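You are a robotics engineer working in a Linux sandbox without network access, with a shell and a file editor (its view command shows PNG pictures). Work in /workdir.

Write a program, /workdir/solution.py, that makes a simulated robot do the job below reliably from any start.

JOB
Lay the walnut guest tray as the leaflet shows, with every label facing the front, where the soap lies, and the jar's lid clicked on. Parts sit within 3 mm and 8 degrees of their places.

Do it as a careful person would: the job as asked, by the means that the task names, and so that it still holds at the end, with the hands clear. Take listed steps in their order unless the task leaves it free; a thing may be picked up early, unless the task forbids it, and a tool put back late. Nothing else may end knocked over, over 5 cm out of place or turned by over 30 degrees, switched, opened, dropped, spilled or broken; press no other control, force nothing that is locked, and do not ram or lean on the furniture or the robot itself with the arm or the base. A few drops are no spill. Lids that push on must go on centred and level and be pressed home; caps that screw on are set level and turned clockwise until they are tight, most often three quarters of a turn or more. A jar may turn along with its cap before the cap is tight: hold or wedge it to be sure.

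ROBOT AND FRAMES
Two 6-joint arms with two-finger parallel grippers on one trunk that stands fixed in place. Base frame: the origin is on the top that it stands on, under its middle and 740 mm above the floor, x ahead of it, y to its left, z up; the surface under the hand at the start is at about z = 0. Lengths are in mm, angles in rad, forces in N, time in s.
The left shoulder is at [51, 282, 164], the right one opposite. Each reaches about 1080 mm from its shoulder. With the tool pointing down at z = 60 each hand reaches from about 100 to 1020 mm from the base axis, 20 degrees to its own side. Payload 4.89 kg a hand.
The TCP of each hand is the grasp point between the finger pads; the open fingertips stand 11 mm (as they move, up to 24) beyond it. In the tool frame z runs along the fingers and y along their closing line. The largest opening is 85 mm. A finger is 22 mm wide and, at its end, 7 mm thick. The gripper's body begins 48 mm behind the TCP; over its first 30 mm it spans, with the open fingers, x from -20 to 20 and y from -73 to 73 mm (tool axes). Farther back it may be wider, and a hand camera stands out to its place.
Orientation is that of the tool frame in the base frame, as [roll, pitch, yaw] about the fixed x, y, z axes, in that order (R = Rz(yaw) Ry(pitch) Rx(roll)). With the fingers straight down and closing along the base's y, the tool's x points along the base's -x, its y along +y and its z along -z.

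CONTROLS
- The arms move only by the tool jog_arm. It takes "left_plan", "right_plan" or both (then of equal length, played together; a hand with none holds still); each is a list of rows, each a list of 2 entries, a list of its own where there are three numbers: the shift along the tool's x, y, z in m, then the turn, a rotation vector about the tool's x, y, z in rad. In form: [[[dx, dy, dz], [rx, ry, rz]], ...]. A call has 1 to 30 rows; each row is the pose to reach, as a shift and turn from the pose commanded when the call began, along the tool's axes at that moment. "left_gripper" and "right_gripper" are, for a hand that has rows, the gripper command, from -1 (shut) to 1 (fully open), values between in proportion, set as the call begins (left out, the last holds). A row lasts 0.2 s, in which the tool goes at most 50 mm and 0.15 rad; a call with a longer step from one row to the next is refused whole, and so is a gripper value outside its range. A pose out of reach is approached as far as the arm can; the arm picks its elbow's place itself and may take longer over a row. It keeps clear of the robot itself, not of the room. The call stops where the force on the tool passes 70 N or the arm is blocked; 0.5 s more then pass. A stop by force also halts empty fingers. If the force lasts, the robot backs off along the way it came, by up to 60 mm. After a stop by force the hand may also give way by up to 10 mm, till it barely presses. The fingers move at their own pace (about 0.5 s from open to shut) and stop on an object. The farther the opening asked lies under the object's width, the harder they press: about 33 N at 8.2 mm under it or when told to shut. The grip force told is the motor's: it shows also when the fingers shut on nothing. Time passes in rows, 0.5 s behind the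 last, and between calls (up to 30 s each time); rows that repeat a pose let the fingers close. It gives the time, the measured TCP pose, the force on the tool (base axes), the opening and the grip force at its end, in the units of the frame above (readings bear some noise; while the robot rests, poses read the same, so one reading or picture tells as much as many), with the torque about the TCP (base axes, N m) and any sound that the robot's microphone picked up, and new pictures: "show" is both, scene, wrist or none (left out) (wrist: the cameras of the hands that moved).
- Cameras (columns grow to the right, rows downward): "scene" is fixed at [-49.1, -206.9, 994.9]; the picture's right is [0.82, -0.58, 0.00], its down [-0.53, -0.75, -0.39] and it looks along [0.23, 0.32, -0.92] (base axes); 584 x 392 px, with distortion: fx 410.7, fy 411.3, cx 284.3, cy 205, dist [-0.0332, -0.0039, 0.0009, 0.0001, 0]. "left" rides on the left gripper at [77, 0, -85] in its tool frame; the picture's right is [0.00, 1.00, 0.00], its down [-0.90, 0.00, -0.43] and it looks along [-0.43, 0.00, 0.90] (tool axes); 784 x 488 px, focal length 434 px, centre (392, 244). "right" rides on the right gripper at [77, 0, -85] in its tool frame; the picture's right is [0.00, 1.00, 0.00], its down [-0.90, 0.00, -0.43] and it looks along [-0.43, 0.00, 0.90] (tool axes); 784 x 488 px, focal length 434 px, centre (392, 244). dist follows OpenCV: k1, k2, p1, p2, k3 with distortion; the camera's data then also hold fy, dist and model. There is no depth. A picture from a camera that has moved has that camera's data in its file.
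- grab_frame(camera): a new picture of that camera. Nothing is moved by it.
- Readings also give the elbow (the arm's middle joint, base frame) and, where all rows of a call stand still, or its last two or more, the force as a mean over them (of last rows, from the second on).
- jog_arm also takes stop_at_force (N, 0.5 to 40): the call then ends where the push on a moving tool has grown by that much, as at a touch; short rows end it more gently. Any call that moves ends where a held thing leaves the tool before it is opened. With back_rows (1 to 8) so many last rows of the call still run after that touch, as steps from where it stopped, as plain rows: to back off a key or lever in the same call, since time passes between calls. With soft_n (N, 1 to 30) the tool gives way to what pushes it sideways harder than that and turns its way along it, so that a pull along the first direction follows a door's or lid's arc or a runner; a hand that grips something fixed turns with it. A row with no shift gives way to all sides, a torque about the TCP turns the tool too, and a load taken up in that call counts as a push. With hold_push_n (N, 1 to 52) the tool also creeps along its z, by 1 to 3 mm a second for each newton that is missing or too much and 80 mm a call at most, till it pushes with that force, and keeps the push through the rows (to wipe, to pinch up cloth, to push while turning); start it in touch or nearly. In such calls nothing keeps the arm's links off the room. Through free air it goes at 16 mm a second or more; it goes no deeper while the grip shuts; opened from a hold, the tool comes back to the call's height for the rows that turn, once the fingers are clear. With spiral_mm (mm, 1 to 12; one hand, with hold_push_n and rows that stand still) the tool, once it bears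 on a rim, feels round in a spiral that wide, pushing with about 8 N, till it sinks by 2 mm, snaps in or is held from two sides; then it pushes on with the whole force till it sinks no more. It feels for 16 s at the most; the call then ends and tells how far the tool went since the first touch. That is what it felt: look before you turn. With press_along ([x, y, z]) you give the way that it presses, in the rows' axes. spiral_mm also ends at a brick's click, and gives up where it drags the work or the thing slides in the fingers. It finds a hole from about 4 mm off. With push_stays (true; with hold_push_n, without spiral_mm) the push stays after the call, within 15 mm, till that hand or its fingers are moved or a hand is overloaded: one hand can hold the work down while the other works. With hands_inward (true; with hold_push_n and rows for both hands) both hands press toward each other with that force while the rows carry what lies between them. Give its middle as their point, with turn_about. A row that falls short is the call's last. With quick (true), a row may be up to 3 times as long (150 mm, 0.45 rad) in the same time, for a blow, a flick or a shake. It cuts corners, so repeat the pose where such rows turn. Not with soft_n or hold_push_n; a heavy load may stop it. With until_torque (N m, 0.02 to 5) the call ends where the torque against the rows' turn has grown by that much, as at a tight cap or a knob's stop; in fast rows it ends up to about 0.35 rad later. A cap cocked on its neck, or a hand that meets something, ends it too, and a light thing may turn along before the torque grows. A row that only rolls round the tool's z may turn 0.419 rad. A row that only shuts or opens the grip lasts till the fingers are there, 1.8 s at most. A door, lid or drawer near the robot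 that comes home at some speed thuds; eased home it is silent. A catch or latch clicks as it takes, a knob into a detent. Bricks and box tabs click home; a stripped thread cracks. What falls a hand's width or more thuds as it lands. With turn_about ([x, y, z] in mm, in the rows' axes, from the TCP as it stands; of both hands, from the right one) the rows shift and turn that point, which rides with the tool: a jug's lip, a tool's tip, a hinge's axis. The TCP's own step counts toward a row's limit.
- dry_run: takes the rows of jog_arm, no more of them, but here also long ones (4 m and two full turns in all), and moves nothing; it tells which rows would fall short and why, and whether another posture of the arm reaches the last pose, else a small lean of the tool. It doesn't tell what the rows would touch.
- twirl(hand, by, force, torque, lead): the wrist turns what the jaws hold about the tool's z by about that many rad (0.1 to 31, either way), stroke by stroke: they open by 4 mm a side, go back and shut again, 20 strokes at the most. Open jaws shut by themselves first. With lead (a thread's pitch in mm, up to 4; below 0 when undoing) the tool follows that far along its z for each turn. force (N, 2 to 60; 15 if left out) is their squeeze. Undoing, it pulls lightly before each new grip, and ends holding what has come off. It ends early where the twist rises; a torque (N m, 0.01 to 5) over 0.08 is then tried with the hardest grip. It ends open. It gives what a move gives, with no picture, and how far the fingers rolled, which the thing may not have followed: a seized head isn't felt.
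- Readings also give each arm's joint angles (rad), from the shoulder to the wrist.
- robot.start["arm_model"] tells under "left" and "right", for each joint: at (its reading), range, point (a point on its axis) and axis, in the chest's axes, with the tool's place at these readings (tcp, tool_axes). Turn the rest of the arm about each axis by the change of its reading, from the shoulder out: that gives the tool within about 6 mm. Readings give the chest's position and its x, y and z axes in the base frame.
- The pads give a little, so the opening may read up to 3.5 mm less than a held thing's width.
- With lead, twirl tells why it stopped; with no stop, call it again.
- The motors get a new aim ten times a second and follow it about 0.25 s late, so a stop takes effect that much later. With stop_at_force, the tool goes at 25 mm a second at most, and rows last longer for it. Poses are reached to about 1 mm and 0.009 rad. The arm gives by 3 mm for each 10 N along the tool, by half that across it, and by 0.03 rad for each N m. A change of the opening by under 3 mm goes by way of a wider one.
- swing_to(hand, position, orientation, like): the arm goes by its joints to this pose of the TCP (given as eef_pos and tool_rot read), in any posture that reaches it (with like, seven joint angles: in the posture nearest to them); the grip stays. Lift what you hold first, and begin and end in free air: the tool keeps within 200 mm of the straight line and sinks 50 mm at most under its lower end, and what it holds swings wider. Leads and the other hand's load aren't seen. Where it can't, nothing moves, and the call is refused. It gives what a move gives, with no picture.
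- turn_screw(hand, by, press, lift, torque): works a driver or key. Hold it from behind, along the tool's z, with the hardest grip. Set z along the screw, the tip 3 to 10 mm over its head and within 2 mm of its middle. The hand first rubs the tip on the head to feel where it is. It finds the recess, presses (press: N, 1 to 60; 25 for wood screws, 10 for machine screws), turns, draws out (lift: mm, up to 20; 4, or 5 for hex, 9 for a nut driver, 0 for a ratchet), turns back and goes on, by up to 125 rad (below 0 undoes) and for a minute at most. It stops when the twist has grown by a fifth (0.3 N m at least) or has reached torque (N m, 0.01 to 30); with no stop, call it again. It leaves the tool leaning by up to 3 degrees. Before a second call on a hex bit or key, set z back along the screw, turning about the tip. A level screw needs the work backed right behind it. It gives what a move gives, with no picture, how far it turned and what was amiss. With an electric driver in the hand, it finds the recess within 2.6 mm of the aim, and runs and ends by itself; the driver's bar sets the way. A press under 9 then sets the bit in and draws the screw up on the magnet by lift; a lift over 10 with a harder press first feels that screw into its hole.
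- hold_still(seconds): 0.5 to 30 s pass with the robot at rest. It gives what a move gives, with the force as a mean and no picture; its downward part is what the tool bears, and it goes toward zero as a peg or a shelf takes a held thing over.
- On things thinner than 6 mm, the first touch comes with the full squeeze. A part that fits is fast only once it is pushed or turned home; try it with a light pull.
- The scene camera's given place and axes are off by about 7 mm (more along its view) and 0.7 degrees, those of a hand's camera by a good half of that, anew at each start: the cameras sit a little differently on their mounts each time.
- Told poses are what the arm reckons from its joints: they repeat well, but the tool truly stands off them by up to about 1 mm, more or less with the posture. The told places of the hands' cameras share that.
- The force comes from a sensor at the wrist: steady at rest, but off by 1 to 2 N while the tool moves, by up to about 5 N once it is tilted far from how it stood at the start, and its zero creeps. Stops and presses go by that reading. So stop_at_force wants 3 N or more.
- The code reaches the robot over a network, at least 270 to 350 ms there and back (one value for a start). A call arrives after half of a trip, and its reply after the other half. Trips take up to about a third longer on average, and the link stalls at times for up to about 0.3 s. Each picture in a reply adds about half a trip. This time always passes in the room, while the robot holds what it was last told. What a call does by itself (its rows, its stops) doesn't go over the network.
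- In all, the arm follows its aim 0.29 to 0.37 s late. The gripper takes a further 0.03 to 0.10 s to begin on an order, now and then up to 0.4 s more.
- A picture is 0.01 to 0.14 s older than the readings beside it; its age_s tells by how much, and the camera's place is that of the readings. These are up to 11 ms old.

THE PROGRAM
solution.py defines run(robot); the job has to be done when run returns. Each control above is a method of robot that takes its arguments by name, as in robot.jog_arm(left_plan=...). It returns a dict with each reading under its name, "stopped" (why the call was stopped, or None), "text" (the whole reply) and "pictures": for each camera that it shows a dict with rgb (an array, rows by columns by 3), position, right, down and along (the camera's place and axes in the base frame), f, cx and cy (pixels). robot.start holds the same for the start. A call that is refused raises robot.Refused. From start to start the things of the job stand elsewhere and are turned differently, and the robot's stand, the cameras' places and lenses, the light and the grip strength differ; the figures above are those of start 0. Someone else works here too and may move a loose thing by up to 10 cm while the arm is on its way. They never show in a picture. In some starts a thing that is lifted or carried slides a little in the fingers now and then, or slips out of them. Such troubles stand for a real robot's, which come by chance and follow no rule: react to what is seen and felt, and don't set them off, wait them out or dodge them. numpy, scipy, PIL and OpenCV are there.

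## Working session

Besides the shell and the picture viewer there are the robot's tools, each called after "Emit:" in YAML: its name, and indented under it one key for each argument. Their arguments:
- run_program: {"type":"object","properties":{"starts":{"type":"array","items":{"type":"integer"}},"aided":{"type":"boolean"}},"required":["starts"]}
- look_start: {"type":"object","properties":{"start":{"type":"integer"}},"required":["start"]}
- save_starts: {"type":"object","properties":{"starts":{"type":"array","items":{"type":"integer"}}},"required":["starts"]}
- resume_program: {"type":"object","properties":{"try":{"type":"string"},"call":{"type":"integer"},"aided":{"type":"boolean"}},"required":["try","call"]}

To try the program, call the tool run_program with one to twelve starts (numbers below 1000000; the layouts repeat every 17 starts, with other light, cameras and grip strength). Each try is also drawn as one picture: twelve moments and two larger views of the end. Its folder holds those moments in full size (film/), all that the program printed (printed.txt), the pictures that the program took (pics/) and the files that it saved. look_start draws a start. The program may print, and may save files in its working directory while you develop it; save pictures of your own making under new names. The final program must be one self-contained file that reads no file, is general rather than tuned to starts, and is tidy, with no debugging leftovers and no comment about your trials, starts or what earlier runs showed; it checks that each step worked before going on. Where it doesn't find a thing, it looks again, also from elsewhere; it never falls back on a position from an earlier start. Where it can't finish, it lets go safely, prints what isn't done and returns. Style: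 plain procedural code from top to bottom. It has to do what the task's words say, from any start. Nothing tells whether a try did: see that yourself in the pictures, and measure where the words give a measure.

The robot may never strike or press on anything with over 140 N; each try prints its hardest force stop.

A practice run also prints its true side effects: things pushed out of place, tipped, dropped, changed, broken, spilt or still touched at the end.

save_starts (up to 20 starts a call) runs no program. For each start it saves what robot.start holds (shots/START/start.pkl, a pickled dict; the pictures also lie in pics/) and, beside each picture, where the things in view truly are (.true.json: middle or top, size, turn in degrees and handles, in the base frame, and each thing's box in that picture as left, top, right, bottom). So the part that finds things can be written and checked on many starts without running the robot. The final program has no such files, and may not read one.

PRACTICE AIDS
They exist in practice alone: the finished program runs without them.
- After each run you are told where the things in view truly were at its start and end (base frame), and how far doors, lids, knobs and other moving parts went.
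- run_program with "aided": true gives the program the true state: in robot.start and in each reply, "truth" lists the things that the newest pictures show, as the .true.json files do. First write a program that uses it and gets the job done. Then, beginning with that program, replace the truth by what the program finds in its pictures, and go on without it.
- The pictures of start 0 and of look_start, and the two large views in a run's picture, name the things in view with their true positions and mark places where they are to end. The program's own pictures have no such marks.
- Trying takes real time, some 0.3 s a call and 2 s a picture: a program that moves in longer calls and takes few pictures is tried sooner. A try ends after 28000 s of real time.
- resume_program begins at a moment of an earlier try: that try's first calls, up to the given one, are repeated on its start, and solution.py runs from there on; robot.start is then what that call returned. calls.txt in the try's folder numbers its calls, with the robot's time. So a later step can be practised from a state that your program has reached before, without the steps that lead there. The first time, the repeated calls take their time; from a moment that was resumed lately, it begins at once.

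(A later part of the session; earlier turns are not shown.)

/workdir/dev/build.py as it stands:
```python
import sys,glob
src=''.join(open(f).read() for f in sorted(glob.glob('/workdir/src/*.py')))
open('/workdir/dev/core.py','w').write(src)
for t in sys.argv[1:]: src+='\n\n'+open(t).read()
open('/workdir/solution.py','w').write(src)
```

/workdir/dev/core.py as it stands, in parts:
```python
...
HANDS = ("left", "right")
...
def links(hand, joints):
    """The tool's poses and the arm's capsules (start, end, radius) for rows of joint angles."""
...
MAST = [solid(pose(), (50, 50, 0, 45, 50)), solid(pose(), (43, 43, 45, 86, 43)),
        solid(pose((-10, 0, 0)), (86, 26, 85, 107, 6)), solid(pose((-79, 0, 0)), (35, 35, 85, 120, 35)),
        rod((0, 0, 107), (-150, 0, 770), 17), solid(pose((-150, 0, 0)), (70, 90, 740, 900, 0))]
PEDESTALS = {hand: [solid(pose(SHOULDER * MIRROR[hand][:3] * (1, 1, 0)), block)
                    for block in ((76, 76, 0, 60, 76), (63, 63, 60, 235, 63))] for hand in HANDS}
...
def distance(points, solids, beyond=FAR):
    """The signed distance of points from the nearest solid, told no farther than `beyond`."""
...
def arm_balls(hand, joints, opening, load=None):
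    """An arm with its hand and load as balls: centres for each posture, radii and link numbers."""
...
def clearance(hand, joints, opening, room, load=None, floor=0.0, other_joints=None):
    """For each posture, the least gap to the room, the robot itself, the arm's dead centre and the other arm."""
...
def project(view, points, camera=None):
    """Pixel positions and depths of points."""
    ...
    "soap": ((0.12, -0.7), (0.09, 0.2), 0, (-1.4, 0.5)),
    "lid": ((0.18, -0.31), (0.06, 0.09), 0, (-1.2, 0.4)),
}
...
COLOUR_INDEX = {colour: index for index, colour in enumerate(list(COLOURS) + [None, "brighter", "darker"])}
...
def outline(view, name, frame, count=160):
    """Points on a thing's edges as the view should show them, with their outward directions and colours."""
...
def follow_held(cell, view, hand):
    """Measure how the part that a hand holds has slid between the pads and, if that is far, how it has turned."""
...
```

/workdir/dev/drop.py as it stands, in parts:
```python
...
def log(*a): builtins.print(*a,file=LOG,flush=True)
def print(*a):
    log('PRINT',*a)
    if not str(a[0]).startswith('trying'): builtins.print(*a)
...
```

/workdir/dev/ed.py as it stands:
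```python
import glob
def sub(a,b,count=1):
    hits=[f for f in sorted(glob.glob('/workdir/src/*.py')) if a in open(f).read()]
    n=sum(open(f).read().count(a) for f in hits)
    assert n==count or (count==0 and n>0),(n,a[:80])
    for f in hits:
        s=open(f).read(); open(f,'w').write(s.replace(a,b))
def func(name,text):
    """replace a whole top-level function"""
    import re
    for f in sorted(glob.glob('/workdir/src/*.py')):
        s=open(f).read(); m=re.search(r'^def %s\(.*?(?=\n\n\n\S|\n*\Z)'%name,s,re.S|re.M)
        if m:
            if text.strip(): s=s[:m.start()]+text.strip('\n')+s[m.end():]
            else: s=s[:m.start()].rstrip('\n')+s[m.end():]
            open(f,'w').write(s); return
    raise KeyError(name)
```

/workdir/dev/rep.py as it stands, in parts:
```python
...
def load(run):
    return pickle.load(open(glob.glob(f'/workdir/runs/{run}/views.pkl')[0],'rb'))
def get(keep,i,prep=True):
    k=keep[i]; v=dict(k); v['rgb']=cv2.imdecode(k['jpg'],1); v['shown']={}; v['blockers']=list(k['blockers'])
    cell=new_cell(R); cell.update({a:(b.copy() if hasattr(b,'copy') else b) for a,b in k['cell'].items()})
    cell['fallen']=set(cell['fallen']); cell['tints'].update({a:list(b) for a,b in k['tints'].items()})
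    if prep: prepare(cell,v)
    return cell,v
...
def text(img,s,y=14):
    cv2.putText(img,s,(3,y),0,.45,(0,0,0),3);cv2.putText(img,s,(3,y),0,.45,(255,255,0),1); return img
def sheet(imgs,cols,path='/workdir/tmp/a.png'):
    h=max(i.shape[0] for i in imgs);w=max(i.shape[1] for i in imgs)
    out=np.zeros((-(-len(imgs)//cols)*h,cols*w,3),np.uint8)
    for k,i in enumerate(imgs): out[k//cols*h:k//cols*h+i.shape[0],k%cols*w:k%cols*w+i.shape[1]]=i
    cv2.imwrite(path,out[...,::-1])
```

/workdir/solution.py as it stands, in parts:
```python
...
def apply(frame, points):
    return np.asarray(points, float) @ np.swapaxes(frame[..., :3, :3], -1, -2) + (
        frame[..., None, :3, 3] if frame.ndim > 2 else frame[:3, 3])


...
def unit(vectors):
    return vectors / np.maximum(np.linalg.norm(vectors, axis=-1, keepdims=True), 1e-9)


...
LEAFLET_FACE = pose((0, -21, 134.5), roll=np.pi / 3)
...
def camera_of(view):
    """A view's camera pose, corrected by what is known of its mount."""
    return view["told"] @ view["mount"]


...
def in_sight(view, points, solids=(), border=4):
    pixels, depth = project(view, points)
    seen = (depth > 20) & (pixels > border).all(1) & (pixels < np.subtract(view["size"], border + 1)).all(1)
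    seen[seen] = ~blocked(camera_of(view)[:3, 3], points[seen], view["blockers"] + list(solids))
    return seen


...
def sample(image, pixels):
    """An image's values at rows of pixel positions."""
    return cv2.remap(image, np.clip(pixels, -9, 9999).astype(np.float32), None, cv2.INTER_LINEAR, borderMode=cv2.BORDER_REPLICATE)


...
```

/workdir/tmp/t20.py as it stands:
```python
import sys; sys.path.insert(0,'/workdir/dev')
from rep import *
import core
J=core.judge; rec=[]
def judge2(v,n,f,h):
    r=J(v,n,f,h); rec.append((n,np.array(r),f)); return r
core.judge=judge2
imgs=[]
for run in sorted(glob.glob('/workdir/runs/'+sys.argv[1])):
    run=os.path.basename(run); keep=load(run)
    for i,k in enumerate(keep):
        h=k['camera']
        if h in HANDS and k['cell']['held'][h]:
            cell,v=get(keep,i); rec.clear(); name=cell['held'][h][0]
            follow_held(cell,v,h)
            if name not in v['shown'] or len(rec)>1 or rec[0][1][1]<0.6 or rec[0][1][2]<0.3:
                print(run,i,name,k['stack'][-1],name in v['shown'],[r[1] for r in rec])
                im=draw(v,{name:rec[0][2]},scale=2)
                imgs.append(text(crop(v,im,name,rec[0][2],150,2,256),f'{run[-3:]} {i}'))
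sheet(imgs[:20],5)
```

View /workdir/tmp/a.png

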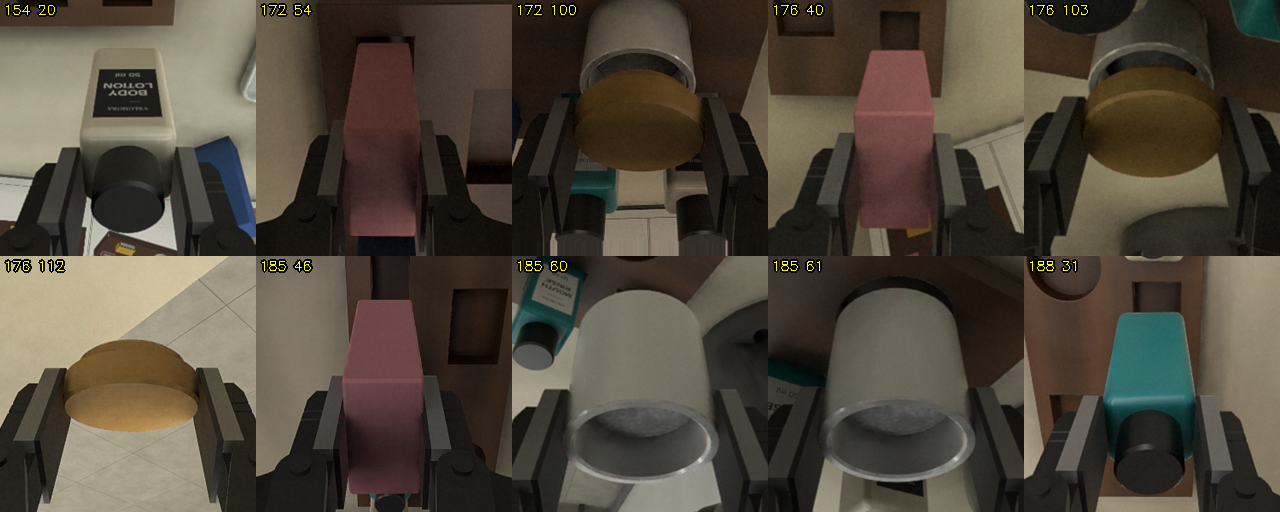

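```bash
cd /workdir && grep -n -A1 "meet the robot" runs/036_start176/log.txt | cut -c1-330 | head -24; grep -n -A1 "meet the robot" runs/027_start141/log.txt | cut -c1-330 | head -10; cat dev/sim.py
```

```text
211:  ! 533 1341.2 ["left hand out of reach, approached as far as the arm can: row 1 (row 1: the arm would meet the robot's body; short by 9.0 mm and 0.0 rad)"]
212-     joints (array([ 1.38, -0.04,  2.69,  2.94,  1.57, -0.01]), array([ 1.38, -0.04,  2.69,  2.94,  1.57, -0.01]))
--
214:  ! 534 1342.4 ["left hand out of reach, approached as far as the arm can: row 1 (row 1: the arm would meet the robot's body; short by 10.0 mm and 0.052 rad)"]
215-     joints (array([ 1.38, -0.04,  2.69,  2.94,  1.57, -0.01]), array([ 1.38, -0.04,  2.69,  2.94,  1.57, -0.01]))
216:  ! 535 1343.6 ["left hand out of reach, approached as far as the arm can: row 1 (row 1: the arm would meet the robot's body; short by 11.0 mm and 0.035 rad)"]
217-     joints (array([ 1.38, -0.04,  2.69,  2.94,  1.57, -0.01]), array([ 1.38, -0.04,  2.69,  2.94,  1.57, -0.01]))
218:  ! 536 1344.8 ["left hand out of reach, approached as far as the arm can: row 1 (row 1: the arm would meet the robot's body; short by 7.0 mm and 0.052 rad)"]
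219-     joints (array([ 1.38, -0.04,  2.69,  2.94,  1.57, -0.01]), array([ 1.38, -0.04,  2.69,  2.94,  1.57, -0.01]))
220:  ! 537 1346.0 ["left hand out of reach, approached as far as the arm can: row 1 (row 1: the arm would meet the robot's body; short by 10.0 mm and 0.035 rad)"]
221-     joints (array([ 1.38, -0.04,  2.69,  2.94,  1.57, -0.01]), array([ 1.38, -0.04,  2.69,  2.94,  1.57, -0.01]))
222:  ! 538 1347.2 ["left hand out of reach, approached as far as the arm can: row 1 (row 1: the arm would meet the robot's body; short by 11.0 mm and 0.017 rad)"]
223-     joints (array([ 1.38, -0.04,  2.69,  2.94,  1.57, -0.01]), array([ 1.38, -0.04,  2.69,  2.94,  1.57, -0.01]))
224:  ! 539 1348.4 ["left hand out of reach, approached as far as the arm can: row 1 (row 1: the arm would meet the robot's body; short by 8.0 mm and 0.052 rad)"]
225-     joints (array([ 1.38, -0.04,  2.69,  2.94,  1.57, -0.01]), array([ 1.38, -0.04,  2.69,  2.94,  1.57, -0.01]))
226:  ! 540 1349.6 ["left hand out of reach, approached as far as the arm can: row 1 (row 1: the arm would meet the robot's body; short by 7.0 mm and 0.052 rad)"]
227-     joints (array([ 1.38, -0.04,  2.69,  2.94,  1.57, -0.01]), array([ 1.38, -0.04,  2.69,  2.94,  1.57, -0.01]))
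228:  ! 541 1350.8 ["left hand out of reach, approached as far as the arm can: row 1 (row 1: the arm would meet the robot's body; short by 7.0 mm and 0.052 rad)"]
229-     joints (array([ 1.38, -0.04,  2.69,  2.94,  1.57, -0.01]), array([ 1.38, -0.04,  2.69,  2.94,  1.57, -0.01]))
230:  ! 542 1352.0 ["left hand out of reach, approached as far as the arm can: row 1 (row 1: the arm would meet the robot's body; short by 7.0 mm and 0.052 rad)"]
231-     joints (array([ 1.38, -0.04,  2.69,  2.94,  1.57, -0.01]), array([ 1.38, -0.04,  2.69,  2.94,  1.57, -0.01]))
232:  ! 543 1353.1 ["left hand out of reach, approached as far as the arm can: row 1 (row 1: the arm would meet the robot's body; short by 7.0 mm and 0.052 rad)"]
233-     joints (array([ 1.38, -0.04,  2.69,  2.94,  1.57, -0.01]), array([ 1.38, -0.04,  2.69,  2.94,  1.57, -0.01]))
234:  ! 544 1354.3 ["left hand out of reach, approached as far as the arm can: row 1 (row 1: the arm would meet the robot's body; short by 7.0 mm and 0.052 rad)"]
109:  ! 219 609.4 ["left hand out of reach, approached as far as the arm can: row 2 (row 2: the arm would meet the robot's body; short by 17.0 mm and 0.0 rad)"]
110-     joints (array([ 0.51, -0.3 ,  2.63,  1.75,  2.16,  2.43]), array([ 0.51, -0.3 ,  2.63,  1.75,  2.16,  2.43]))
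111:  ! 220 610.8 ["left hand out of reach, approached as far as the arm can: row 1 (row 1: the arm would meet the robot's body; short by 8.0 mm and 0.0 rad)"]
112-     joints (array([ 0.51, -0.3 ,  2.63,  1.75,  2.16,  2.44]), array([ 0.51, -0.3 ,  2.63,  1.75,  2.16,  2.43]))
113:  ! 221 612.0 ["left hand out of reach, approached as far as the arm can: row 1 (row 1: the arm would meet the robot's body; short by 8.0 mm and 0.0 rad)"]
114-     joints (array([ 0.51, -0.3 ,  2.63,  1.75,  2.16,  2.44]), array([ 0.51, -0.3 ,  2.63,  1.75,  2.16,  2.43]))
115:  ! 222 613.3 ["left hand out of reach, approached as far as the arm can: row 1 (row 1: the arm would meet the robot's body; short by 8.0 mm and 0.0 rad)"]
116-     joints (array([ 0.51, -0.3 ,  2.63,  1.75,  2.16,  2.44]), array([ 0.51, -0.3 ,  2.63,  1.75,  2.16,  2.43]))
117:  ! 223 614.5 ["left hand out of reach, approached as far as the arm can: row 1 (row 1: the arm would meet the robot's body; short by 8.0 mm and 0.0 rad)"]
118-     joints (array([ 0.51, -0.3 ,  2.63,  1.75,  2.16,  2.44]), array([ 0.51, -0.3 ,  2.63,  1.75,  2.16,  2.43]))
"""Kinematic stand-in for the robot: tests searching and planning without pictures."""
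import os,sys,pickle,time,traceback,builtins
os.environ['OMP_NUM_THREADS']='1';os.environ['OPENBLAS_NUM_THREADS']='1'
sys.path.insert(0,'/workdir/dev')
import core as C
from core import *
np.set_printoptions(suppress=True,precision=2,linewidth=170)
L=pickle.load(open('/workdir/tmp/layouts.pkl','rb'))
def layout(s):
    T={n:pose(p[:3],np.radians(p[3])) for n,p in L[s%17].items()}
    st=pickle.load(open(f'/workdir/shots/{s%17}/start.pkl','rb'))
    q={h:np.delete(st[h+'_joint angles'],2) for h in HANDS}
    if s<1000: return T,q,st
    r=np.random.default_rng(s); flip=-1 if s%17==12 else 1
    loose=['rinse','dental kit','shower cap','lotion']
    for n in loose: T.pop(n)
    for n in ('tray','leaflet'): 
        for _ in range(50):
            f=pose(np.r_[r.normal(size=2)*12,0])@T[n]@pose(yaw=r.normal()*.08)
            c=apply(f,ring(128,61,0,5)) if n=='tray' else apply(f,[(-210,-96,5),(210,-96,5),(0,-96,5)])
            if distance(c,[x for m in T if m!=n and m in('tray','leaflet','supply') for x in solids_of(m,T[m])]+MAST+PEDESTALS['left']+PEDESTALS['right']).min()>8: T[n]=f; break
    for n in ('soap','jar','lid'):
        f=pose(np.r_[r.normal(size=2)*8,0])@T[n]@pose(yaw=r.uniform(-3.2,3.2)*(r.random()<.5))
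        if distance(apply(f,hull_points(n)+(0,0,1)),[x for m in T if m!=n for x in solids_of(m,T[m])]).min()>.5: T[n]=f
    for n in loose:
        while True:
            p=np.array([r.uniform(-55,385),r.uniform(-140,400)*flip,0.]); 
            if flip<0: p[0]=min(p[0],340)
            local=apply(inverse(T['supply']),p); on=(np.abs(local[:2])<(150,80)).all(); p[2]=4*on
            f=pose(p,r.uniform(-3.2,3.2)); pts=apply(f,hull_points(n)+(0,0,1))
            near=lambda names,d: distance(pts,[x for m in names if m in T for x in solids_of(m,T[m])],80).min()<d
            if near(PARTS,25) or near(['tray'],20) or near(['supply'],.5 if on else 8) or near(['leaflet'],35): continue
            if distance(pts,MAST+PEDESTALS['left']+PEDESTALS['right']).min()<35: continue
            if min(distance(apply(pose(SHOULDER,yaw=q[h][0]),[(0,138,0)])*MIRROR[h][:3],solids_of(n,f),200).min() for h in HANDS)<92: continue
            T[n]=f; break
    return T,q,st
class Refused(Exception): pass
class Robot:
    Refused=Refused
    def __init__(s,T,q,st):
        s.T=T; s.tool={h:links(h,q[h])[0][0] for h in HANDS}; s.w=dict.fromkeys(HANDS,85.); s.held=dict.fromkeys(HANDS); s.n=0; s.clock=0; s.views=0; s.worst=99; s.notes=[]; s.order=[]
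        s.scene={**st['pictures']['scene'],'rgb':np.zeros((392,584,3),np.uint8)}; s.t0=time.process_time(); s.hook=None
        s.start=s.reply()|{'pictures':{'scene':s.scene}}
    def reply(s,stopped=None,text=''):
        s.n+=1
        if s.n>1200 or time.process_time()-s.t0>200: raise RuntimeError('cap')
        o=dict(stopped=stopped,text=text,clock=s.clock+time.process_time()-s.t0)
        for h in HANDS:
            o[h+'_eef_pos']=s.tool[h][:3,3].tolist(); o[h+'_tool_rot']=Rotation.from_matrix(s.tool[h][:3,:3]).as_euler('xyz').tolist(); o[h+'_gripper_width']=s.w[h]
            o[h+'_contact_force']=[0,0,0]; o[h+'_joint angles']=np.insert(solve(h,s.tool[h])[0][0],2,0).tolist()
        return o
    def hold_still(s,seconds): s.clock+=seconds; return s.reply()
    def grab_frame(s,camera):
        s.views+=1
        if camera=='scene': return s.reply()|{'pictures':{'scene':s.scene}}
        c=s.tool[camera]@MOUNT
        return s.reply()|{'pictures':{camera:dict(rgb=np.zeros((488,784,3),np.uint8),right=c[:3,0],down=c[:3,1],along=c[:3,2],position=c[:3,3],f=434,cx=392,cy=244)}}
    def floor(s,n,f):
        m=middle_of(n,f)
        if n=='lid' and np.linalg.norm(m[:2]-s.T['jar'][:2,3])<5: return s.T['jar'][2,3]+39
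        if (np.abs(apply(inverse(s.T['tray']),m)[:2])<(128,61)).all(): return 6
        return 4*(np.abs(apply(inverse(s.T['supply']),m)[:2])<(150,80)).all()
    def jog_arm(s,**k):
        h='left' if 'left_plan' in k else 'right'; o=s.tool[h]; text=''; stopped=None
        if h+'_gripper' in k:
            w=(k[h+'_gripper']+1)*42.5
            if s.held[h] and w>s.w[h]:
                n=s.held[h][0]; s.held[h]=None
                if s.floor(n,s.T[n])>5: s.order.append(n)
            if not s.held[h]:
                for n in PARTS:
                    if distance(apply(o,[(0,0,tip_reach(min(w+9,85))-4)]),solids_of(n,s.T[n])).min()<0:
                        ih=inverse(o)@s.T[n]; width=2*PARTS[n]['blocks'][0][int(abs(ih[1,1])>.7)]
                        if w<width and s.w[h]>width: s.held[h]=(n,ih); w=width-1
            s.w[h]=w
        rows=np.array([o@nudge(np.r_[np.multiply(a,1000),b]) for a,b in k[h+'_plan']]); s.clock+=.2*len(rows)+.9
        st=inverse(np.concatenate([o[None],rows[:-1]]))@rows
        if np.linalg.norm(st[:,:3,3],axis=1).max()>50 or Rotation.from_matrix(st[:,:3,:3]).magnitude().max()>.15: s.notes.append('REFUSED'); raise Refused('row')
        J,ok=solve(h,rows)
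        if not ok.all() and not ((J>JOINT_LOW-.07)&(J<JOINT_HIGH+.07)).all(): s.notes.append('limit')
        room=[x for n,f in s.T.items() if not(s.held[h] and s.held[h][0]==n) for x in solids_of(n,f)]
        if 'stop_at_force' not in k and 'hold_push_n' not in k:
            g=clearance(h,J,s.w[h],room,None,0,solve(other_hand(h),s.tool[other_hand(h)])[0][0]).min()
            if g<-3 and len(rows)>5:
                who=[n for n,f in s.T.items() if not(s.held[h] and s.held[h][0]==n) and clearance(h,J,s.w[h],solids_of(n,f)).min()<min(-3,clearance(h,J,s.w[h],[]).min())]
                s.notes.append(f'gap{g:.0f} {h} {who} known {[n in s.cell["poses"] for n in who]} call {s.n} in {[f.name for f in traceback.extract_stack() if f.name in("survey","search","stand_upright","examine","calibrate","take","carry","confirm","rise","recover")]}')
        if 'hold_push_n' in k: text='heard: snap'*('spiral_mm' not in k)
        for t in rows:
            if s.held[h]:
                n,ih=s.held[h]; f=t@ih; low=apply(f,hull_points(n))[:,2].min()-s.floor(n,f)
                if low<-.5 and 'stop_at_force' in k: t=raised(t,-low); stopped='touch'
                s.T[n]=t@ih
            s.tool[h]=t
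            if stopped: break
        if s.hook: text,stopped=s.hook(s,h,k) or (text,stopped)
        return s.reply(stopped,text)
def patch(R):
    def true_hiders(n): return [x for m,f in R.T.items() if m!=n for x in solids_of(m,f)]
    def share(view,n,f,hid):
        p,o,_=outline(view,n,f,40)
        return in_sight(view,p+o,hid).mean() if len(p) else 0
    def near(n,f): return np.linalg.norm(middle_of(n,f)-middle_of(n,R.T[n]))
    def sighting(view,n):
        seen=share(view,n,R.T[n],true_hiders(n)); return dict(frame=R.T[n],fitted=R.T[n],seen=seen,merit=1,shown=seen>.45,missing=False,sharp=False)
    def refine(cell,view,n,f,depths,reach):
        return sighting(view,n) if near(n,f)<reach+3 else dict(frame=f,fitted=f,seen=1,merit=0,shown=False,missing=True,sharp=False)
    def find(cell,view,n,depths):
        if n in PARTS and view['camera']=='scene' and n in('lotion','soap'): return None
        if n in PARTS and view['camera']!='scene' and np.linalg.norm(camera_of(view)[:3,3]-R.T[n][:3,3])>700: return None
        if R.T[n][2,2]<.9 and n not in cell['fallen']: return None
        x=sighting(view,n); return x if x['shown'] else None
    def label_evidence(cell,views,n,f):
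        w=sum(label_in_sight(cell,v,n,f)[1] for v in views); return (1 if f[:3,1]@R.T[n][:3,1]>.9 else -1)*w/max(w,.8)
    def follow_held(cell,view,h): view['shown'][cell['held'][h][0]]={}
    C.prepare=lambda c,v:None; C.depth_picture=lambda v,s:0; C.refine=refine; C.find=find; C.label_evidence=label_evidence; C.follow_held=follow_held
    C.fit=lambda views,n,f,*a,**k: R.T[n] if near(n,f)<8 and n not in('jar','lid') else f
    C.judge=lambda view,n,f,hid:(share(view,n,f,hid),)+((1,1) if near(n,f)<3 else (0,0))
    C.solve_mount=lambda cell,views,n:(np.eye(4),R.T[n],np.zeros(len(views)))
    C.print=lambda *a:R.notes.append(' '.join(map(str,a)).replace('trying again: ',''))
_nc=C.new_cell; _plan=C.plan_move; _clear=C.plan_clearing
def one(s,verbose=False,hook=None):
    R=Robot(*layout(s)); R.hook=hook; patch(R); plans=[]
    def plan(cell,n,*a,**k):
        t=time.process_time(); p=_plan(cell,n,*a,**k); t=time.process_time()-t
        plans.append(n[:2]+':'+('NONE' if p is None else f"{p['hand'][0]}{p['cost']:.1f}{'s' if 'spot' in p else ''}")+(f'({t:.0f}s)' if t>5 else '')); return p
    C.plan_move=plan
    def nc(r): R.cell=_nc(r); return R.cell
    C.new_cell=nc
    def clear(cell,n):
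        t=time.process_time(); p=_clear(cell,n); plans.append('CLEAR:'+(p['name'][:2] if p else 'NONE')+f'({time.process_time()-t:.0f}s)'); return p
    C.plan_clearing=clear
    try: C.run(R)
    except Exception as e: R.notes.append(traceback.format_exc()[-600:] if str(e)!='cap' else 'CAP')
    import itertools
    sq=lambda l:[k+(f'*{n}' if n>1 else '') for k,g in itertools.groupby(l) for n in [len(list(g))]]
    o=[n for i,n in enumerate(R.order) if n not in R.order[:i]]
    return f"{s} {'ok' if o==list(PARTS) else 'ORDER '+''.join(n[:2] for n in R.order)} calls {R.n} views {R.views} cpu {time.process_time()-R.t0:.0f} "+' '.join(sq(plans))[:200]+' | '+'; '.join(sq([n for n in R.notes if 'is laid' not in n]))[:600]
if __name__=='__main__':
    from multiprocessing import Pool
    for r in Pool(2).imap_unordered(one,eval(sys.argv[1])): builtins.print(r,flush=True)
```

```bash
cd /workdir && python dev/build.py && cat > tmp/t21.py <<'EOF'
import sys; sys.path.insert(0,'/workdir/dev')
from rep import *
def detail(hand,joints,opening,load=None):
    centres, radii, link = arm_balls(hand, np.atleast_2d(joints), opening, load)
    out={}
    for nm,solids in (('mast',MAST),('ped',PEDESTALS[hand])):
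        d=distance(centres,solids,200)[0]-radii
        out[nm]=[round(d[link==k].min()) for k in range(8)]
    capsules = links(hand, joints)[1]
    for index in range(4):
        a, b, radius = capsules[index]
        offset, axis = centres - a[:, None], (b - a)[:, None]
        along = np.clip((offset * axis).sum(-1) / (axis * axis).sum(-1), 0, 1)
        d=(np.linalg.norm(offset - along[..., None] * axis, axis=-1) - radii - radius)[0]
        out[index]=[round(d[link==k].min()) for k in range(8)]
    return out
for q in ([ 1.38, -0.04,  2.69,  2.94,  1.57, -0.01],[ 0.51, -0.3 ,  2.63,  1.75,  2.16,  2.43]):
    q=np.array(q)
    print(q, links('left',q)[0][0][:3,3], clearance('left',q,58,[]))
    for k,v in detail('left',q,58).items(): print('  ',k,v)
EOF
python tmp/t21.py; sed -n 195,270p runs/036_start176/log.txt | grep -v "joints\|meet the" | cut -c1-200;  sed -n 100,125p runs/027_start141/log.txt | grep -v "joints\|meet the" | cut -c1-200; ls dev/probe*.py; cat dev/probe2.py | head -60
```

```text
[ 1.38 -0.04  2.69  2.94  1.57 -0.01] [-8.59 67.53 39.78] [9.03]
   mast [140, 150, 140, 160, 158, 77, 47, 9]
   ped [-85, 25, 140, 57, 64, 97, 159, 173]
   0 [-120, -110, 305, 88, 84, 66, 183, 152]
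   1 [-100, -100, -79, 42, 79, 62, 172, 162]
   2 [305, -85, -120, -90, 290, 287, 304, 455]
   3 [88, 41, -90, -80, -77, 45, 81, 132]
[ 0.51 -0.3   2.63  1.75  2.16  2.43] [175.56 355.91  77.09] [1.49]
   mast [140, 150, 140, 160, 158, 158, 159, 180]
   ped [-85, 25, 140, 73, 74, 111, 104, 19]
   0 [-120, -110, 305, 110, 107, 103, 93, 47]
   1 [-90, -100, -79, 42, 100, 88, 113, 73]
   2 [305, -85, -120, -90, 290, 272, 388, 400]
   3 [110, 42, -90, -80, -77, 45, 66, 62]
PRINT trying again: the lid does not show between the fingers
  ! 497 1238.5 ['stopped in row 19 (right hand): the held thing left the tool; the commanded pose is now the measured one']
  LOSE lid [-12.44 164.93 117.93]
PRINT while recovering: the lid slipped out of the fingers
 recover ->  | call 497 clock 1238.5 cpu 0
      view 104  r [] su
      view 105  r [] 
      view 106  r [] 
      view 107  r [] su
 plan_move lid -> ('lid', 'left', 1.75, 'tilt', 0.3, '') | call 510 clock 1271.5 cpu 2
      view 108  l ['examine'] suli
      view 109  l ['examine'] li
 examine lid left ->  | call 520 clock 1315.8 cpu 3
 plan_move lid -> ('lid', 'left', 1.75, 'tilt', 0.3, '') | call 520 clock 1315.8 cpu 2
      view 110  l ['take'] li
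      view 111  l ['take'] li
 take ->  | call 533 clock 1341.2 cpu 0
PRINT trying again: there is no clear way to the place of the lid
      view 112  l ['set_down'] li held[-4.2 -0.8  0.5]
      view 113  l ['set_down'] li
  set_down left -> True | call 559 clock 1381.7 cpu 1
 recover ->  | call 559 clock 1381.7 cpu 1
 plan_move lid -> ('lid', 'right', 1.64, 'tilt', 0.3, '') | call 559 clock 1381.7 cpu 2
      view 114  r ['examine'] li
      view 115  r ['examine'] li
 examine lid right ->  | call 568 clock 1409.9 cpu 2
 plan_move lid -> ('lid', 'right', 1.64, 'tilt', 0.3, '') | call 568 clock 1409.9 cpu 2
      view 116  r ['take'] li
      view 117  r ['take'] li
 take ->  | call 581 clock 1437.4 cpu 0
      view 118  r ['put_in_place'] li held[ 0.2 -0.5 -0.6]
      view 119  r ['put_in_place'] li held[ 0.2  0.1 -0.3]
 put_in_place right ->  | call 595 clock 1463.8 cpu 0
      view 120  r [] tr
 confirm ->  | call 597 clock 1465.1 cpu 0
  ! 600 1475.2 ['heard: snap']
 press_lid ->  | call 603 clock 1480.3 cpu 0
      view 121  r ['confirm'] 
 confirm ->  | call 606 clock 1489.2 cpu 4
PRINT The guest tray is laid.
 plan_move rinse -> ('rinse', 'left', 3.85, 'tilt', 0.8, array([300., -55.,   0.])) | call 196 clock 533.4 cpu 3
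      view 48  r ['examine'] riso
      view 49  r ['examine'] susoja
      view 50  r ['examine'] surija
 examine rinse left ->  | call 208 clock 571.7 cpu 5
 calibrate left tray -> False | call 208 clock 571.7 cpu 0
 plan_move rinse -> ('rinse', 'left', 3.69, 'tilt', 0.8, array([300., -55.,   0.])) | call 208 clock 571.7 cpu 2
      view 51  l ['take'] ri
      view 52  l ['take'] ri
 take ->  | call 225 clock 618.9 cpu 1
  carry left -> True | call 228 clock 632.2 cpu 1
      view 53  l ['set_down'] ritr held[-2.2  1.5  1. ]
      view 54  l ['set_down'] trri
 set_down left -> True | call 236 clock 647.5 cpu 1
 calibrate left tray -> False | call 236 clock 647.5 cpu 0
 plan_move rinse -> ('rinse', 'right', 0.75, 'tilt', 0.0, '') | call 236 clock 647.5 cpu 1
dev/probe.py
dev/probe2.py
def run(robot):
    np.set_printoptions(suppress=True,precision=2)
    cell=new_cell(robot)
    for h in HANDS:
        q=joints_now(cell,h); print(h,np.array(robot.start[h+'_joint angles']),q,robot.start[h+'_eef_pos'],clearance(h,q,85,[],None,0,joints_now(cell,other_hand(h))))
```

```bash
cd /workdir && cat > tmp/t22.py <<'EOF'
import sys; sys.path.insert(0,'/workdir/dev')
from rep import *
for run in sorted(glob.glob('/workdir/runs/036_start*')+glob.glob('/workdir/runs/029_start*')):
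    run=os.path.basename(run); keep=load(run)
    for i,k in enumerate(keep):
        h=k['camera']
        if h in HANDS and k['cell']['held'][h] and k['cell']['held'][h][0]=='lid':
            cell,v=get(keep,i); name='lid'
            follow_held(cell,v,h); f=v['tool']@cell['held'][h][1]
            p,o,c=outline(v,name,f); s=c==COLOUR_INDEX['lid']
            px=project(v,(p-2.5*o)[s])[0].round().astype(int)
            rgb=cv2.GaussianBlur(v['rgb'].astype(np.float32),(0,0),1)[px[:,1].clip(0,487),px[:,0].clip(0,783)]
            L=np.log(rgb+1); t=np.array(cell['tints'][h][:1500]); t0=np.median(t,0)
            tt=np.c_[L[:,0]-L[:,1],L[:,2]-L[:,1]]-t0
            print(run[-3:],i,np.median(rgb,0).round(),np.percentile(tt[:,0],[20,50,80]),np.percentile(tt[:,1],[20,50,80]),t0,round(float(v['matches'][COLOUR_INDEX['lid'],px[:,1].clip(0,487),px[:,0].clip(0,783)].mean()),2))
EOF
timeout 550 python tmp/t22.py
```

```text
153 79 [114.  86.  47.] [0.19 0.21 0.23] [-0.46 -0.4  -0.35] [ 0.06 -0.17] 0.52
153 80 [104.  77.  42.] [0.19 0.22 0.24] [-0.49 -0.43 -0.37] [ 0.06 -0.17] 0.43
158 101 [108.  88.  55.] [0.17 0.2  0.22] [-0.45 -0.34 -0.27] [-0.01 -0.12] 0.6
158 102 [85. 71. 42.] [0.17 0.19 0.21] [-0.48 -0.38 -0.27] [-0.01 -0.12] 0.54
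160 71 [74. 56. 32.] [0.19 0.2  0.22] [-0.41 -0.38 -0.36] [ 0.07 -0.14] 0.73
160 72 [74. 57. 35.] [0.19 0.2  0.21] [-0.42 -0.37 -0.33] [ 0.07 -0.14] 0.76
162 134 [119.  89.  50.] [0.2  0.21 0.23] [-0.44 -0.42 -0.4 ] [ 0.07 -0.17] 0.36
162 135 [90. 67. 37.] [0.2  0.21 0.23] [-0.47 -0.43 -0.4 ] [ 0.07 -0.17] 0.33
164 72 [103.  78.  50.] [0.18 0.19 0.19] [-0.32 -0.31 -0.28] [ 0.07 -0.14] 0.98
164 73 [103.  79.  50.] [0.18 0.19 0.2 ] [-0.33 -0.31 -0.29] [ 0.07 -0.14] 0.99
165 74 [97. 68. 37.] [0.15 0.21 0.23] [-0.46 -0.39 -0.22] [ 0.15 -0.22] 0.41
165 75 [64. 45. 24.] [0.15 0.19 0.22] [-0.53 -0.39 -0.22] [ 0.15 -0.22] 0.3
167 72 [98. 77. 43.] [0.18 0.21 0.23] [-0.47 -0.4  -0.31] [ 0.01 -0.14] 0.49
167 73 [82. 66. 35.] [0.18 0.22 0.23] [-0.49 -0.44 -0.3 ] [ 0.01 -0.14] 0.4
169 75 [80. 62. 37.] [0.19 0.2  0.21] [-0.43 -0.4  -0.34] [ 0.05 -0.18] 0.64
169 76 [82. 63. 36.] [0.19 0.2  0.21] [-0.41 -0.39 -0.34] [ 0.05 -0.18] 0.74
154 88 [89. 66. 34.] [0.19 0.21 0.23] [-0.46 -0.41 -0.36] [ 0.05 -0.18] 0.46
154 89 [80. 60. 31.] [0.2  0.22 0.24] [-0.48 -0.45 -0.36] [ 0.05 -0.18] 0.38
156 79 [91. 69. 39.] [0.15 0.2  0.22] [-0.44 -0.38 -0.19] [ 0.07 -0.17] 0.4
156 80 [58. 45. 24.] [0.16 0.18 0.23] [-0.54 -0.39 -0.21] [ 0.07 -0.17] 0.32
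172 99 [76. 55. 26.] [0.19 0.21 0.23] [-0.53 -0.42 -0.38] [ 0.12 -0.22] 0.39
172 100 [67. 47. 22.] [0.21 0.22 0.24] [-0.59 -0.46 -0.42] [ 0.12 -0.22] 0.18
174 63 [118.  88.  53.] [0.17 0.2  0.23] [-0.48 -0.38 -0.26] [ 0.09 -0.17] 0.57
174 64 [67. 51. 30.] [0.18 0.2  0.22] [-0.51 -0.4  -0.27] [ 0.09 -0.17] 0.5
176 102 [98. 74. 36.] [0.2  0.21 0.22] [-0.47 -0.44 -0.4 ] [ 0.07 -0.25] 0.32
176 103 [68. 50. 23.] [0.2  0.22 0.23] [-0.53 -0.49 -0.45] [ 0.07 -0.25] 0.09
176 112 [110.  84.  44.] [0.17 0.2  0.22] [-0.44 -0.39 -0.29] [ 0.07 -0.23] 0.65
176 118 [75. 57. 31.] [0.18 0.2  0.21] [-0.44 -0.39 -0.3 ] [ 0.07 -0.25] 0.63
176 119 [73. 57. 31.] [0.18 0.2  0.22] [-0.45 -0.37 -0.3 ] [ 0.07 -0.25] 0.63
178 89 [108.  80.  47.] [0.16 0.18 0.23] [-0.46 -0.24 -0.22] [ 0.09 -0.16] 0.53
178 90 [89. 68. 44.] [0.16 0.18 0.22] [-0.46 -0.26 -0.22] [ 0.09 -0.16] 0.54
180 79 [115.  95.  57.] [0.19 0.2  0.21] [-0.42 -0.39 -0.36] [ 0.   -0.13] 0.71
180 80 [115.  94.  56.] [0.19 0.2  0.21] [-0.4  -0.38 -0.34] [ 0.   -0.13] 0.79
183 80 [122.  88.  45.] [0.18 0.21 0.22] [-0.46 -0.41 -0.28] [ 0.11 -0.22] 0.47
183 81 [113.  81.  42.] [0.18 0.2  0.22] [-0.45 -0.4  -0.28] [ 0.11 -0.22] 0.53
185 67 [75. 57. 31.] [0.15 0.21 0.24] [-0.5  -0.43 -0.21] [ 0.05 -0.16] 0.31
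185 68 [75. 56. 31.] [0.15 0.21 0.24] [-0.52 -0.42 -0.22] [ 0.05 -0.16] 0.32
188 75 [88. 65. 37.] [0.19 0.21 0.22] [-0.46 -0.42 -0.31] [ 0.08 -0.16] 0.49
188 76 [77. 57. 32.] [0.19 0.21 0.23] [-0.47 -0.42 -0.3 ] [ 0.08 -0.16] 0.49
```

```bash
cd /workdir && python - <<'EOF'
import sys; sys.path.insert(0,'dev')
from ed import *
sub('"lid": ((0.18, -0.31), (0.06, 0.09), 0, (-1.2, 0.4)),','"lid": ((0.185, -0.355), (0.062, 0.13), 0, (-1.3, 0.4)),')
EOF
python dev/build.py; cat tmp/t18.py; (timeout 560 python tmp/t18.py 0 > tmp/o0.txt &) ; timeout 560 python tmp/t18.py 1 > tmp/o1.txt; sleep 5; cat tmp/o0.txt tmp/o1.txt | cut -c1-150 | tail -60
```

```text
import sys,json; sys.path.insert(0,'/workdir/dev')
from rep import *
S=sorted(int(x) for x in os.listdir('shots')); S=S[int(sys.argv[1])::2]; T={}
for s in sorted(int(x) for x in os.listdir('shots')):
    for p in glob.glob(f'shots/{s}/pics/*.true.json'):
        d=json.load(open(p)); d=d if isinstance(d,list) else d.get('things',d)
        for t in d:
            if NAMES.get(t['name']): T.setdefault(s%17,{})[NAMES[t['name']]]=np.array(t['centre'])
miss={}
for s in S:
    R.start=pickle.load(open(f'shots/{s}/start.pkl','rb')); cell=new_cell(R)
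    v=study(cell,new_view(cell,'scene',R.start['pictures']['scene']))
    for n in THINGS:
        if n not in cell['poses']: miss[n]=miss.get(n,0)+1; continue
        if n not in T[s%17]: continue
        e=np.linalg.norm(cell['poses'][n][:2,3]-T[s%17][n][:2])
        if e>45: print(s,s%17,n,cell['poses'][n][:3,3].round(),'true',T[s%17][n],np.array(judge(v,n,v['shown'][n]['fitted'],things(cell,[n]))))
print(len(S),miss)
214 10 lotion [ 93. 273.   4.] true [ 28. 127.  41.] [0.47 0.81 0.46]
49 {'soap': 19, 'jar': 21, 'dental kit': 3, 'tray': 1, 'rinse': 5, 'lotion': 18, 'leaflet': 5, 'shower cap': 1}
```

```bash
cd /workdir && sleep 20; cat tmp/o0.txt; echo; cat tmp/o1.txt; timeout 500 python tmp/t20.py "036_start17*"
```

```text
50 {'jar': 30, 'rinse': 6, 'soap': 23, 'lotion': 17, 'leaflet': 4, 'dental kit': 3, 'tray': 4, 'lid': 6, 'supply': 3, 'shower cap': 2}

214 10 lotion [ 93. 273.   4.] true [ 28. 127.  41.] [0.47 0.81 0.46]
49 {'soap': 19, 'jar': 21, 'dental kit': 3, 'tray': 1, 'rinse': 5, 'lotion': 18, 'leaflet': 5, 'shower cap': 1}
036_start172 54 shower cap put_in_place True [array([1.  , 0.48, 0.83])]
036_start176 40 shower cap put_in_place True [array([1.  , 0.82, 0.97]), array([1.  , 0.82, 0.97])]
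036_start176 112 lid set_down True [array([1.  , 0.35, 0.45]), array([1.  , 0.59, 0.82])]
```

```bash
cd /workdir && python - <<'EOF'
import ast,re,collections
src=open('solution.py').read(); t=ast.parse(src)
names=[]
for n in t.body:
    if isinstance(n,(ast.FunctionDef,ast.ClassDef)): names.append(n.name)
    elif isinstance(n,ast.Assign):
        for x in ast.walk(n):
            if isinstance(x,ast.Name) and isinstance(x.ctx,ast.Store) and x.id.isupper(): names.append(x.id)
use=collections.Counter(x.id for x in ast.walk(t) if isinstance(x,ast.Name) and isinstance(x.ctx,ast.Load))
print('unused',[n for n in names if use[n]==0])
print('dups',[n for n,c in collections.Counter(names).items() if c>1])
for f in t.body:
    if isinstance(f,ast.FunctionDef):
        st={x.id for x in ast.walk(f) if isinstance(x,ast.Name) and isinstance(x.ctx,ast.Store)}|{a.arg for a in f.args.args}
        ld={x.id for x in ast.walk(f) if isinstance(x,ast.Name) and isinstance(x.ctx,ast.Load)}
        u=st-ld-{'_'}
        if u: print(f.name,u)
L=src.split('\n'); print(len(L),collections.Counter(len(l)//5*5 for l in L if len(l)>115))
print([ (i,len(l)) for i,l in enumerate(L) if len(l)>130])
for k in ['"gripped anew"','"stood"','"trails"','"heard"','"tints"','"hints"','"given up"']: print(k,src.count(k))
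EOF
python -m pyflakes solution.py 2>&1 | head; python -m pycodestyle --max-line-length=132 solution.py 2>&1 | head
cat > tmp/t23.py <<'EOF'
import sys; sys.path.insert(0,'/workdir/dev')
from rep import *
imgs=[]
for run in ['036_start154','036_start172','036_start176','036_start183','029_start165','029_start160']:
    keep=load(run); best=None
    for i,k in enumerate(keep):
        if k['camera']=='scene' or 'leaflet' not in k['cell']['poses']: continue
        f=keep[-1]['cell']['poses']['leaflet']@LEAFLET_FACE
        pts=apply(f,np.array([(x,y,1) for x in np.linspace(-205,205,7) for y in np.linspace(-145,145,5)]))
        s=in_sight(k,pts).mean(); d=np.linalg.norm(camera_of(k)[:3,3]-f[:3,3]); c=unit(camera_of(k)[:3,3]-f[:3,3])@f[:3,2]
        sc=s**3*c/d
        if best is None or sc>best[0]: best=(sc,i,f)
    _,i,f=best; cell,v=get(keep,i,False)
    x,y=np.meshgrid(np.linspace(-210,210,560),np.linspace(151,-151,400))
    px=project(v,apply(f,np.dstack([x,y,0*x])))[0]
    imgs.append(text(sample(v['rgb'],px),run))
sheet(imgs,3)
EOF
python tmp/t23.py
```

```text
unused ['run']
dups []
1998 Counter({115: 31, 120: 22, 125: 16, 130: 7})
[(350, 132), (745, 131), (1063, 131), (1876, 132)]
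"gripped anew" 3
"stood" 2
"trails" 3
"heard" 4
"tints" 2
"hints" 4
"given up" 5
python3.13: No module named pyflakes
python3.13: No module named pycodestyle
```

View /workdir/tmp/a.png

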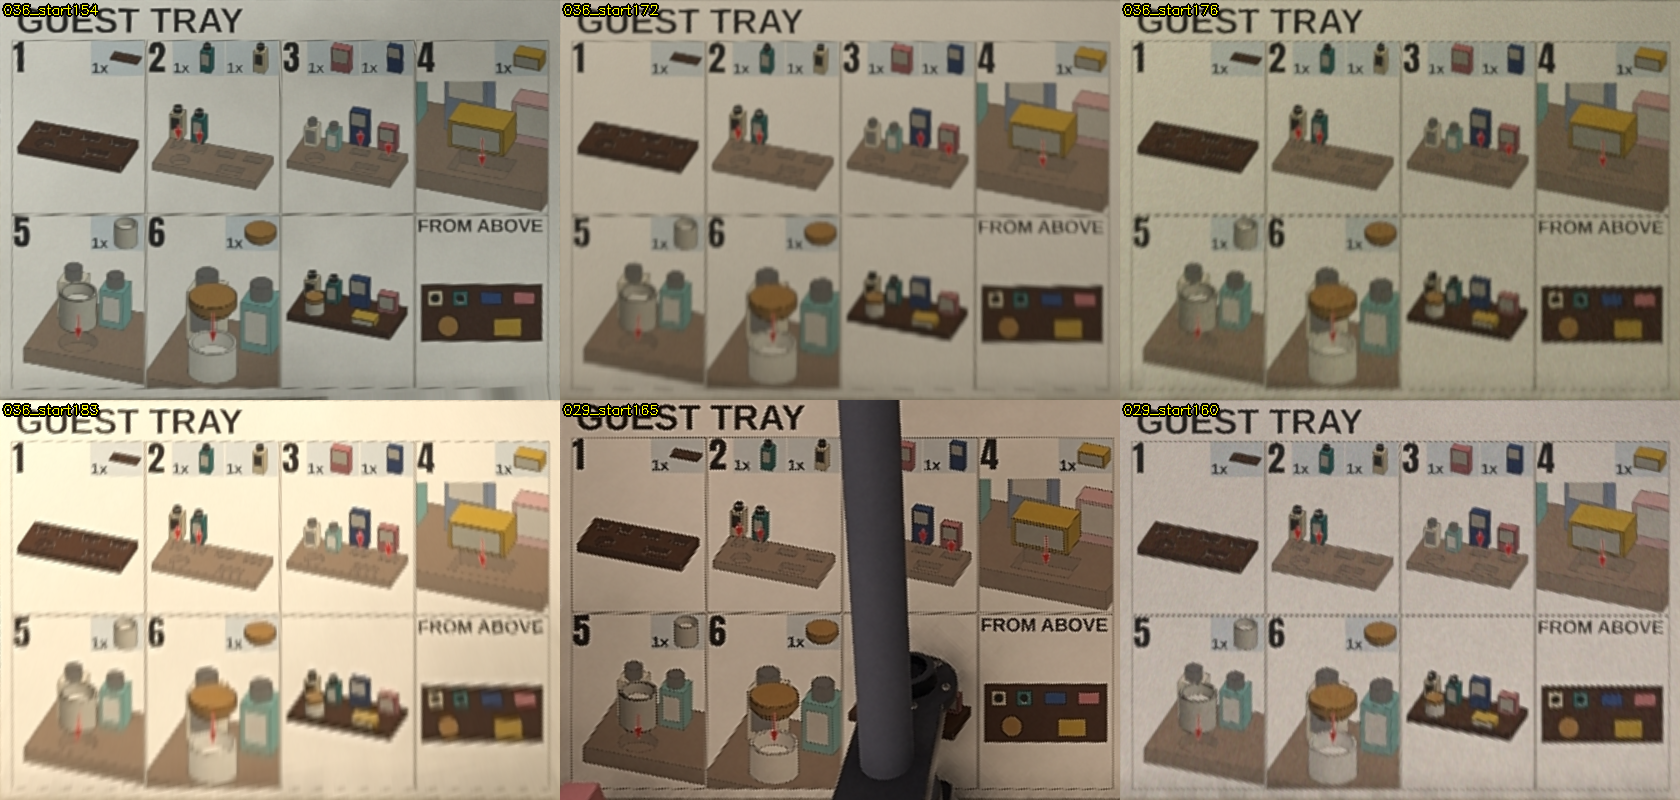

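```bash
cd /workdir && cp -r src tmp/src_036 && python dev/build.py dev/watch.py
```

```text
(no output)
```

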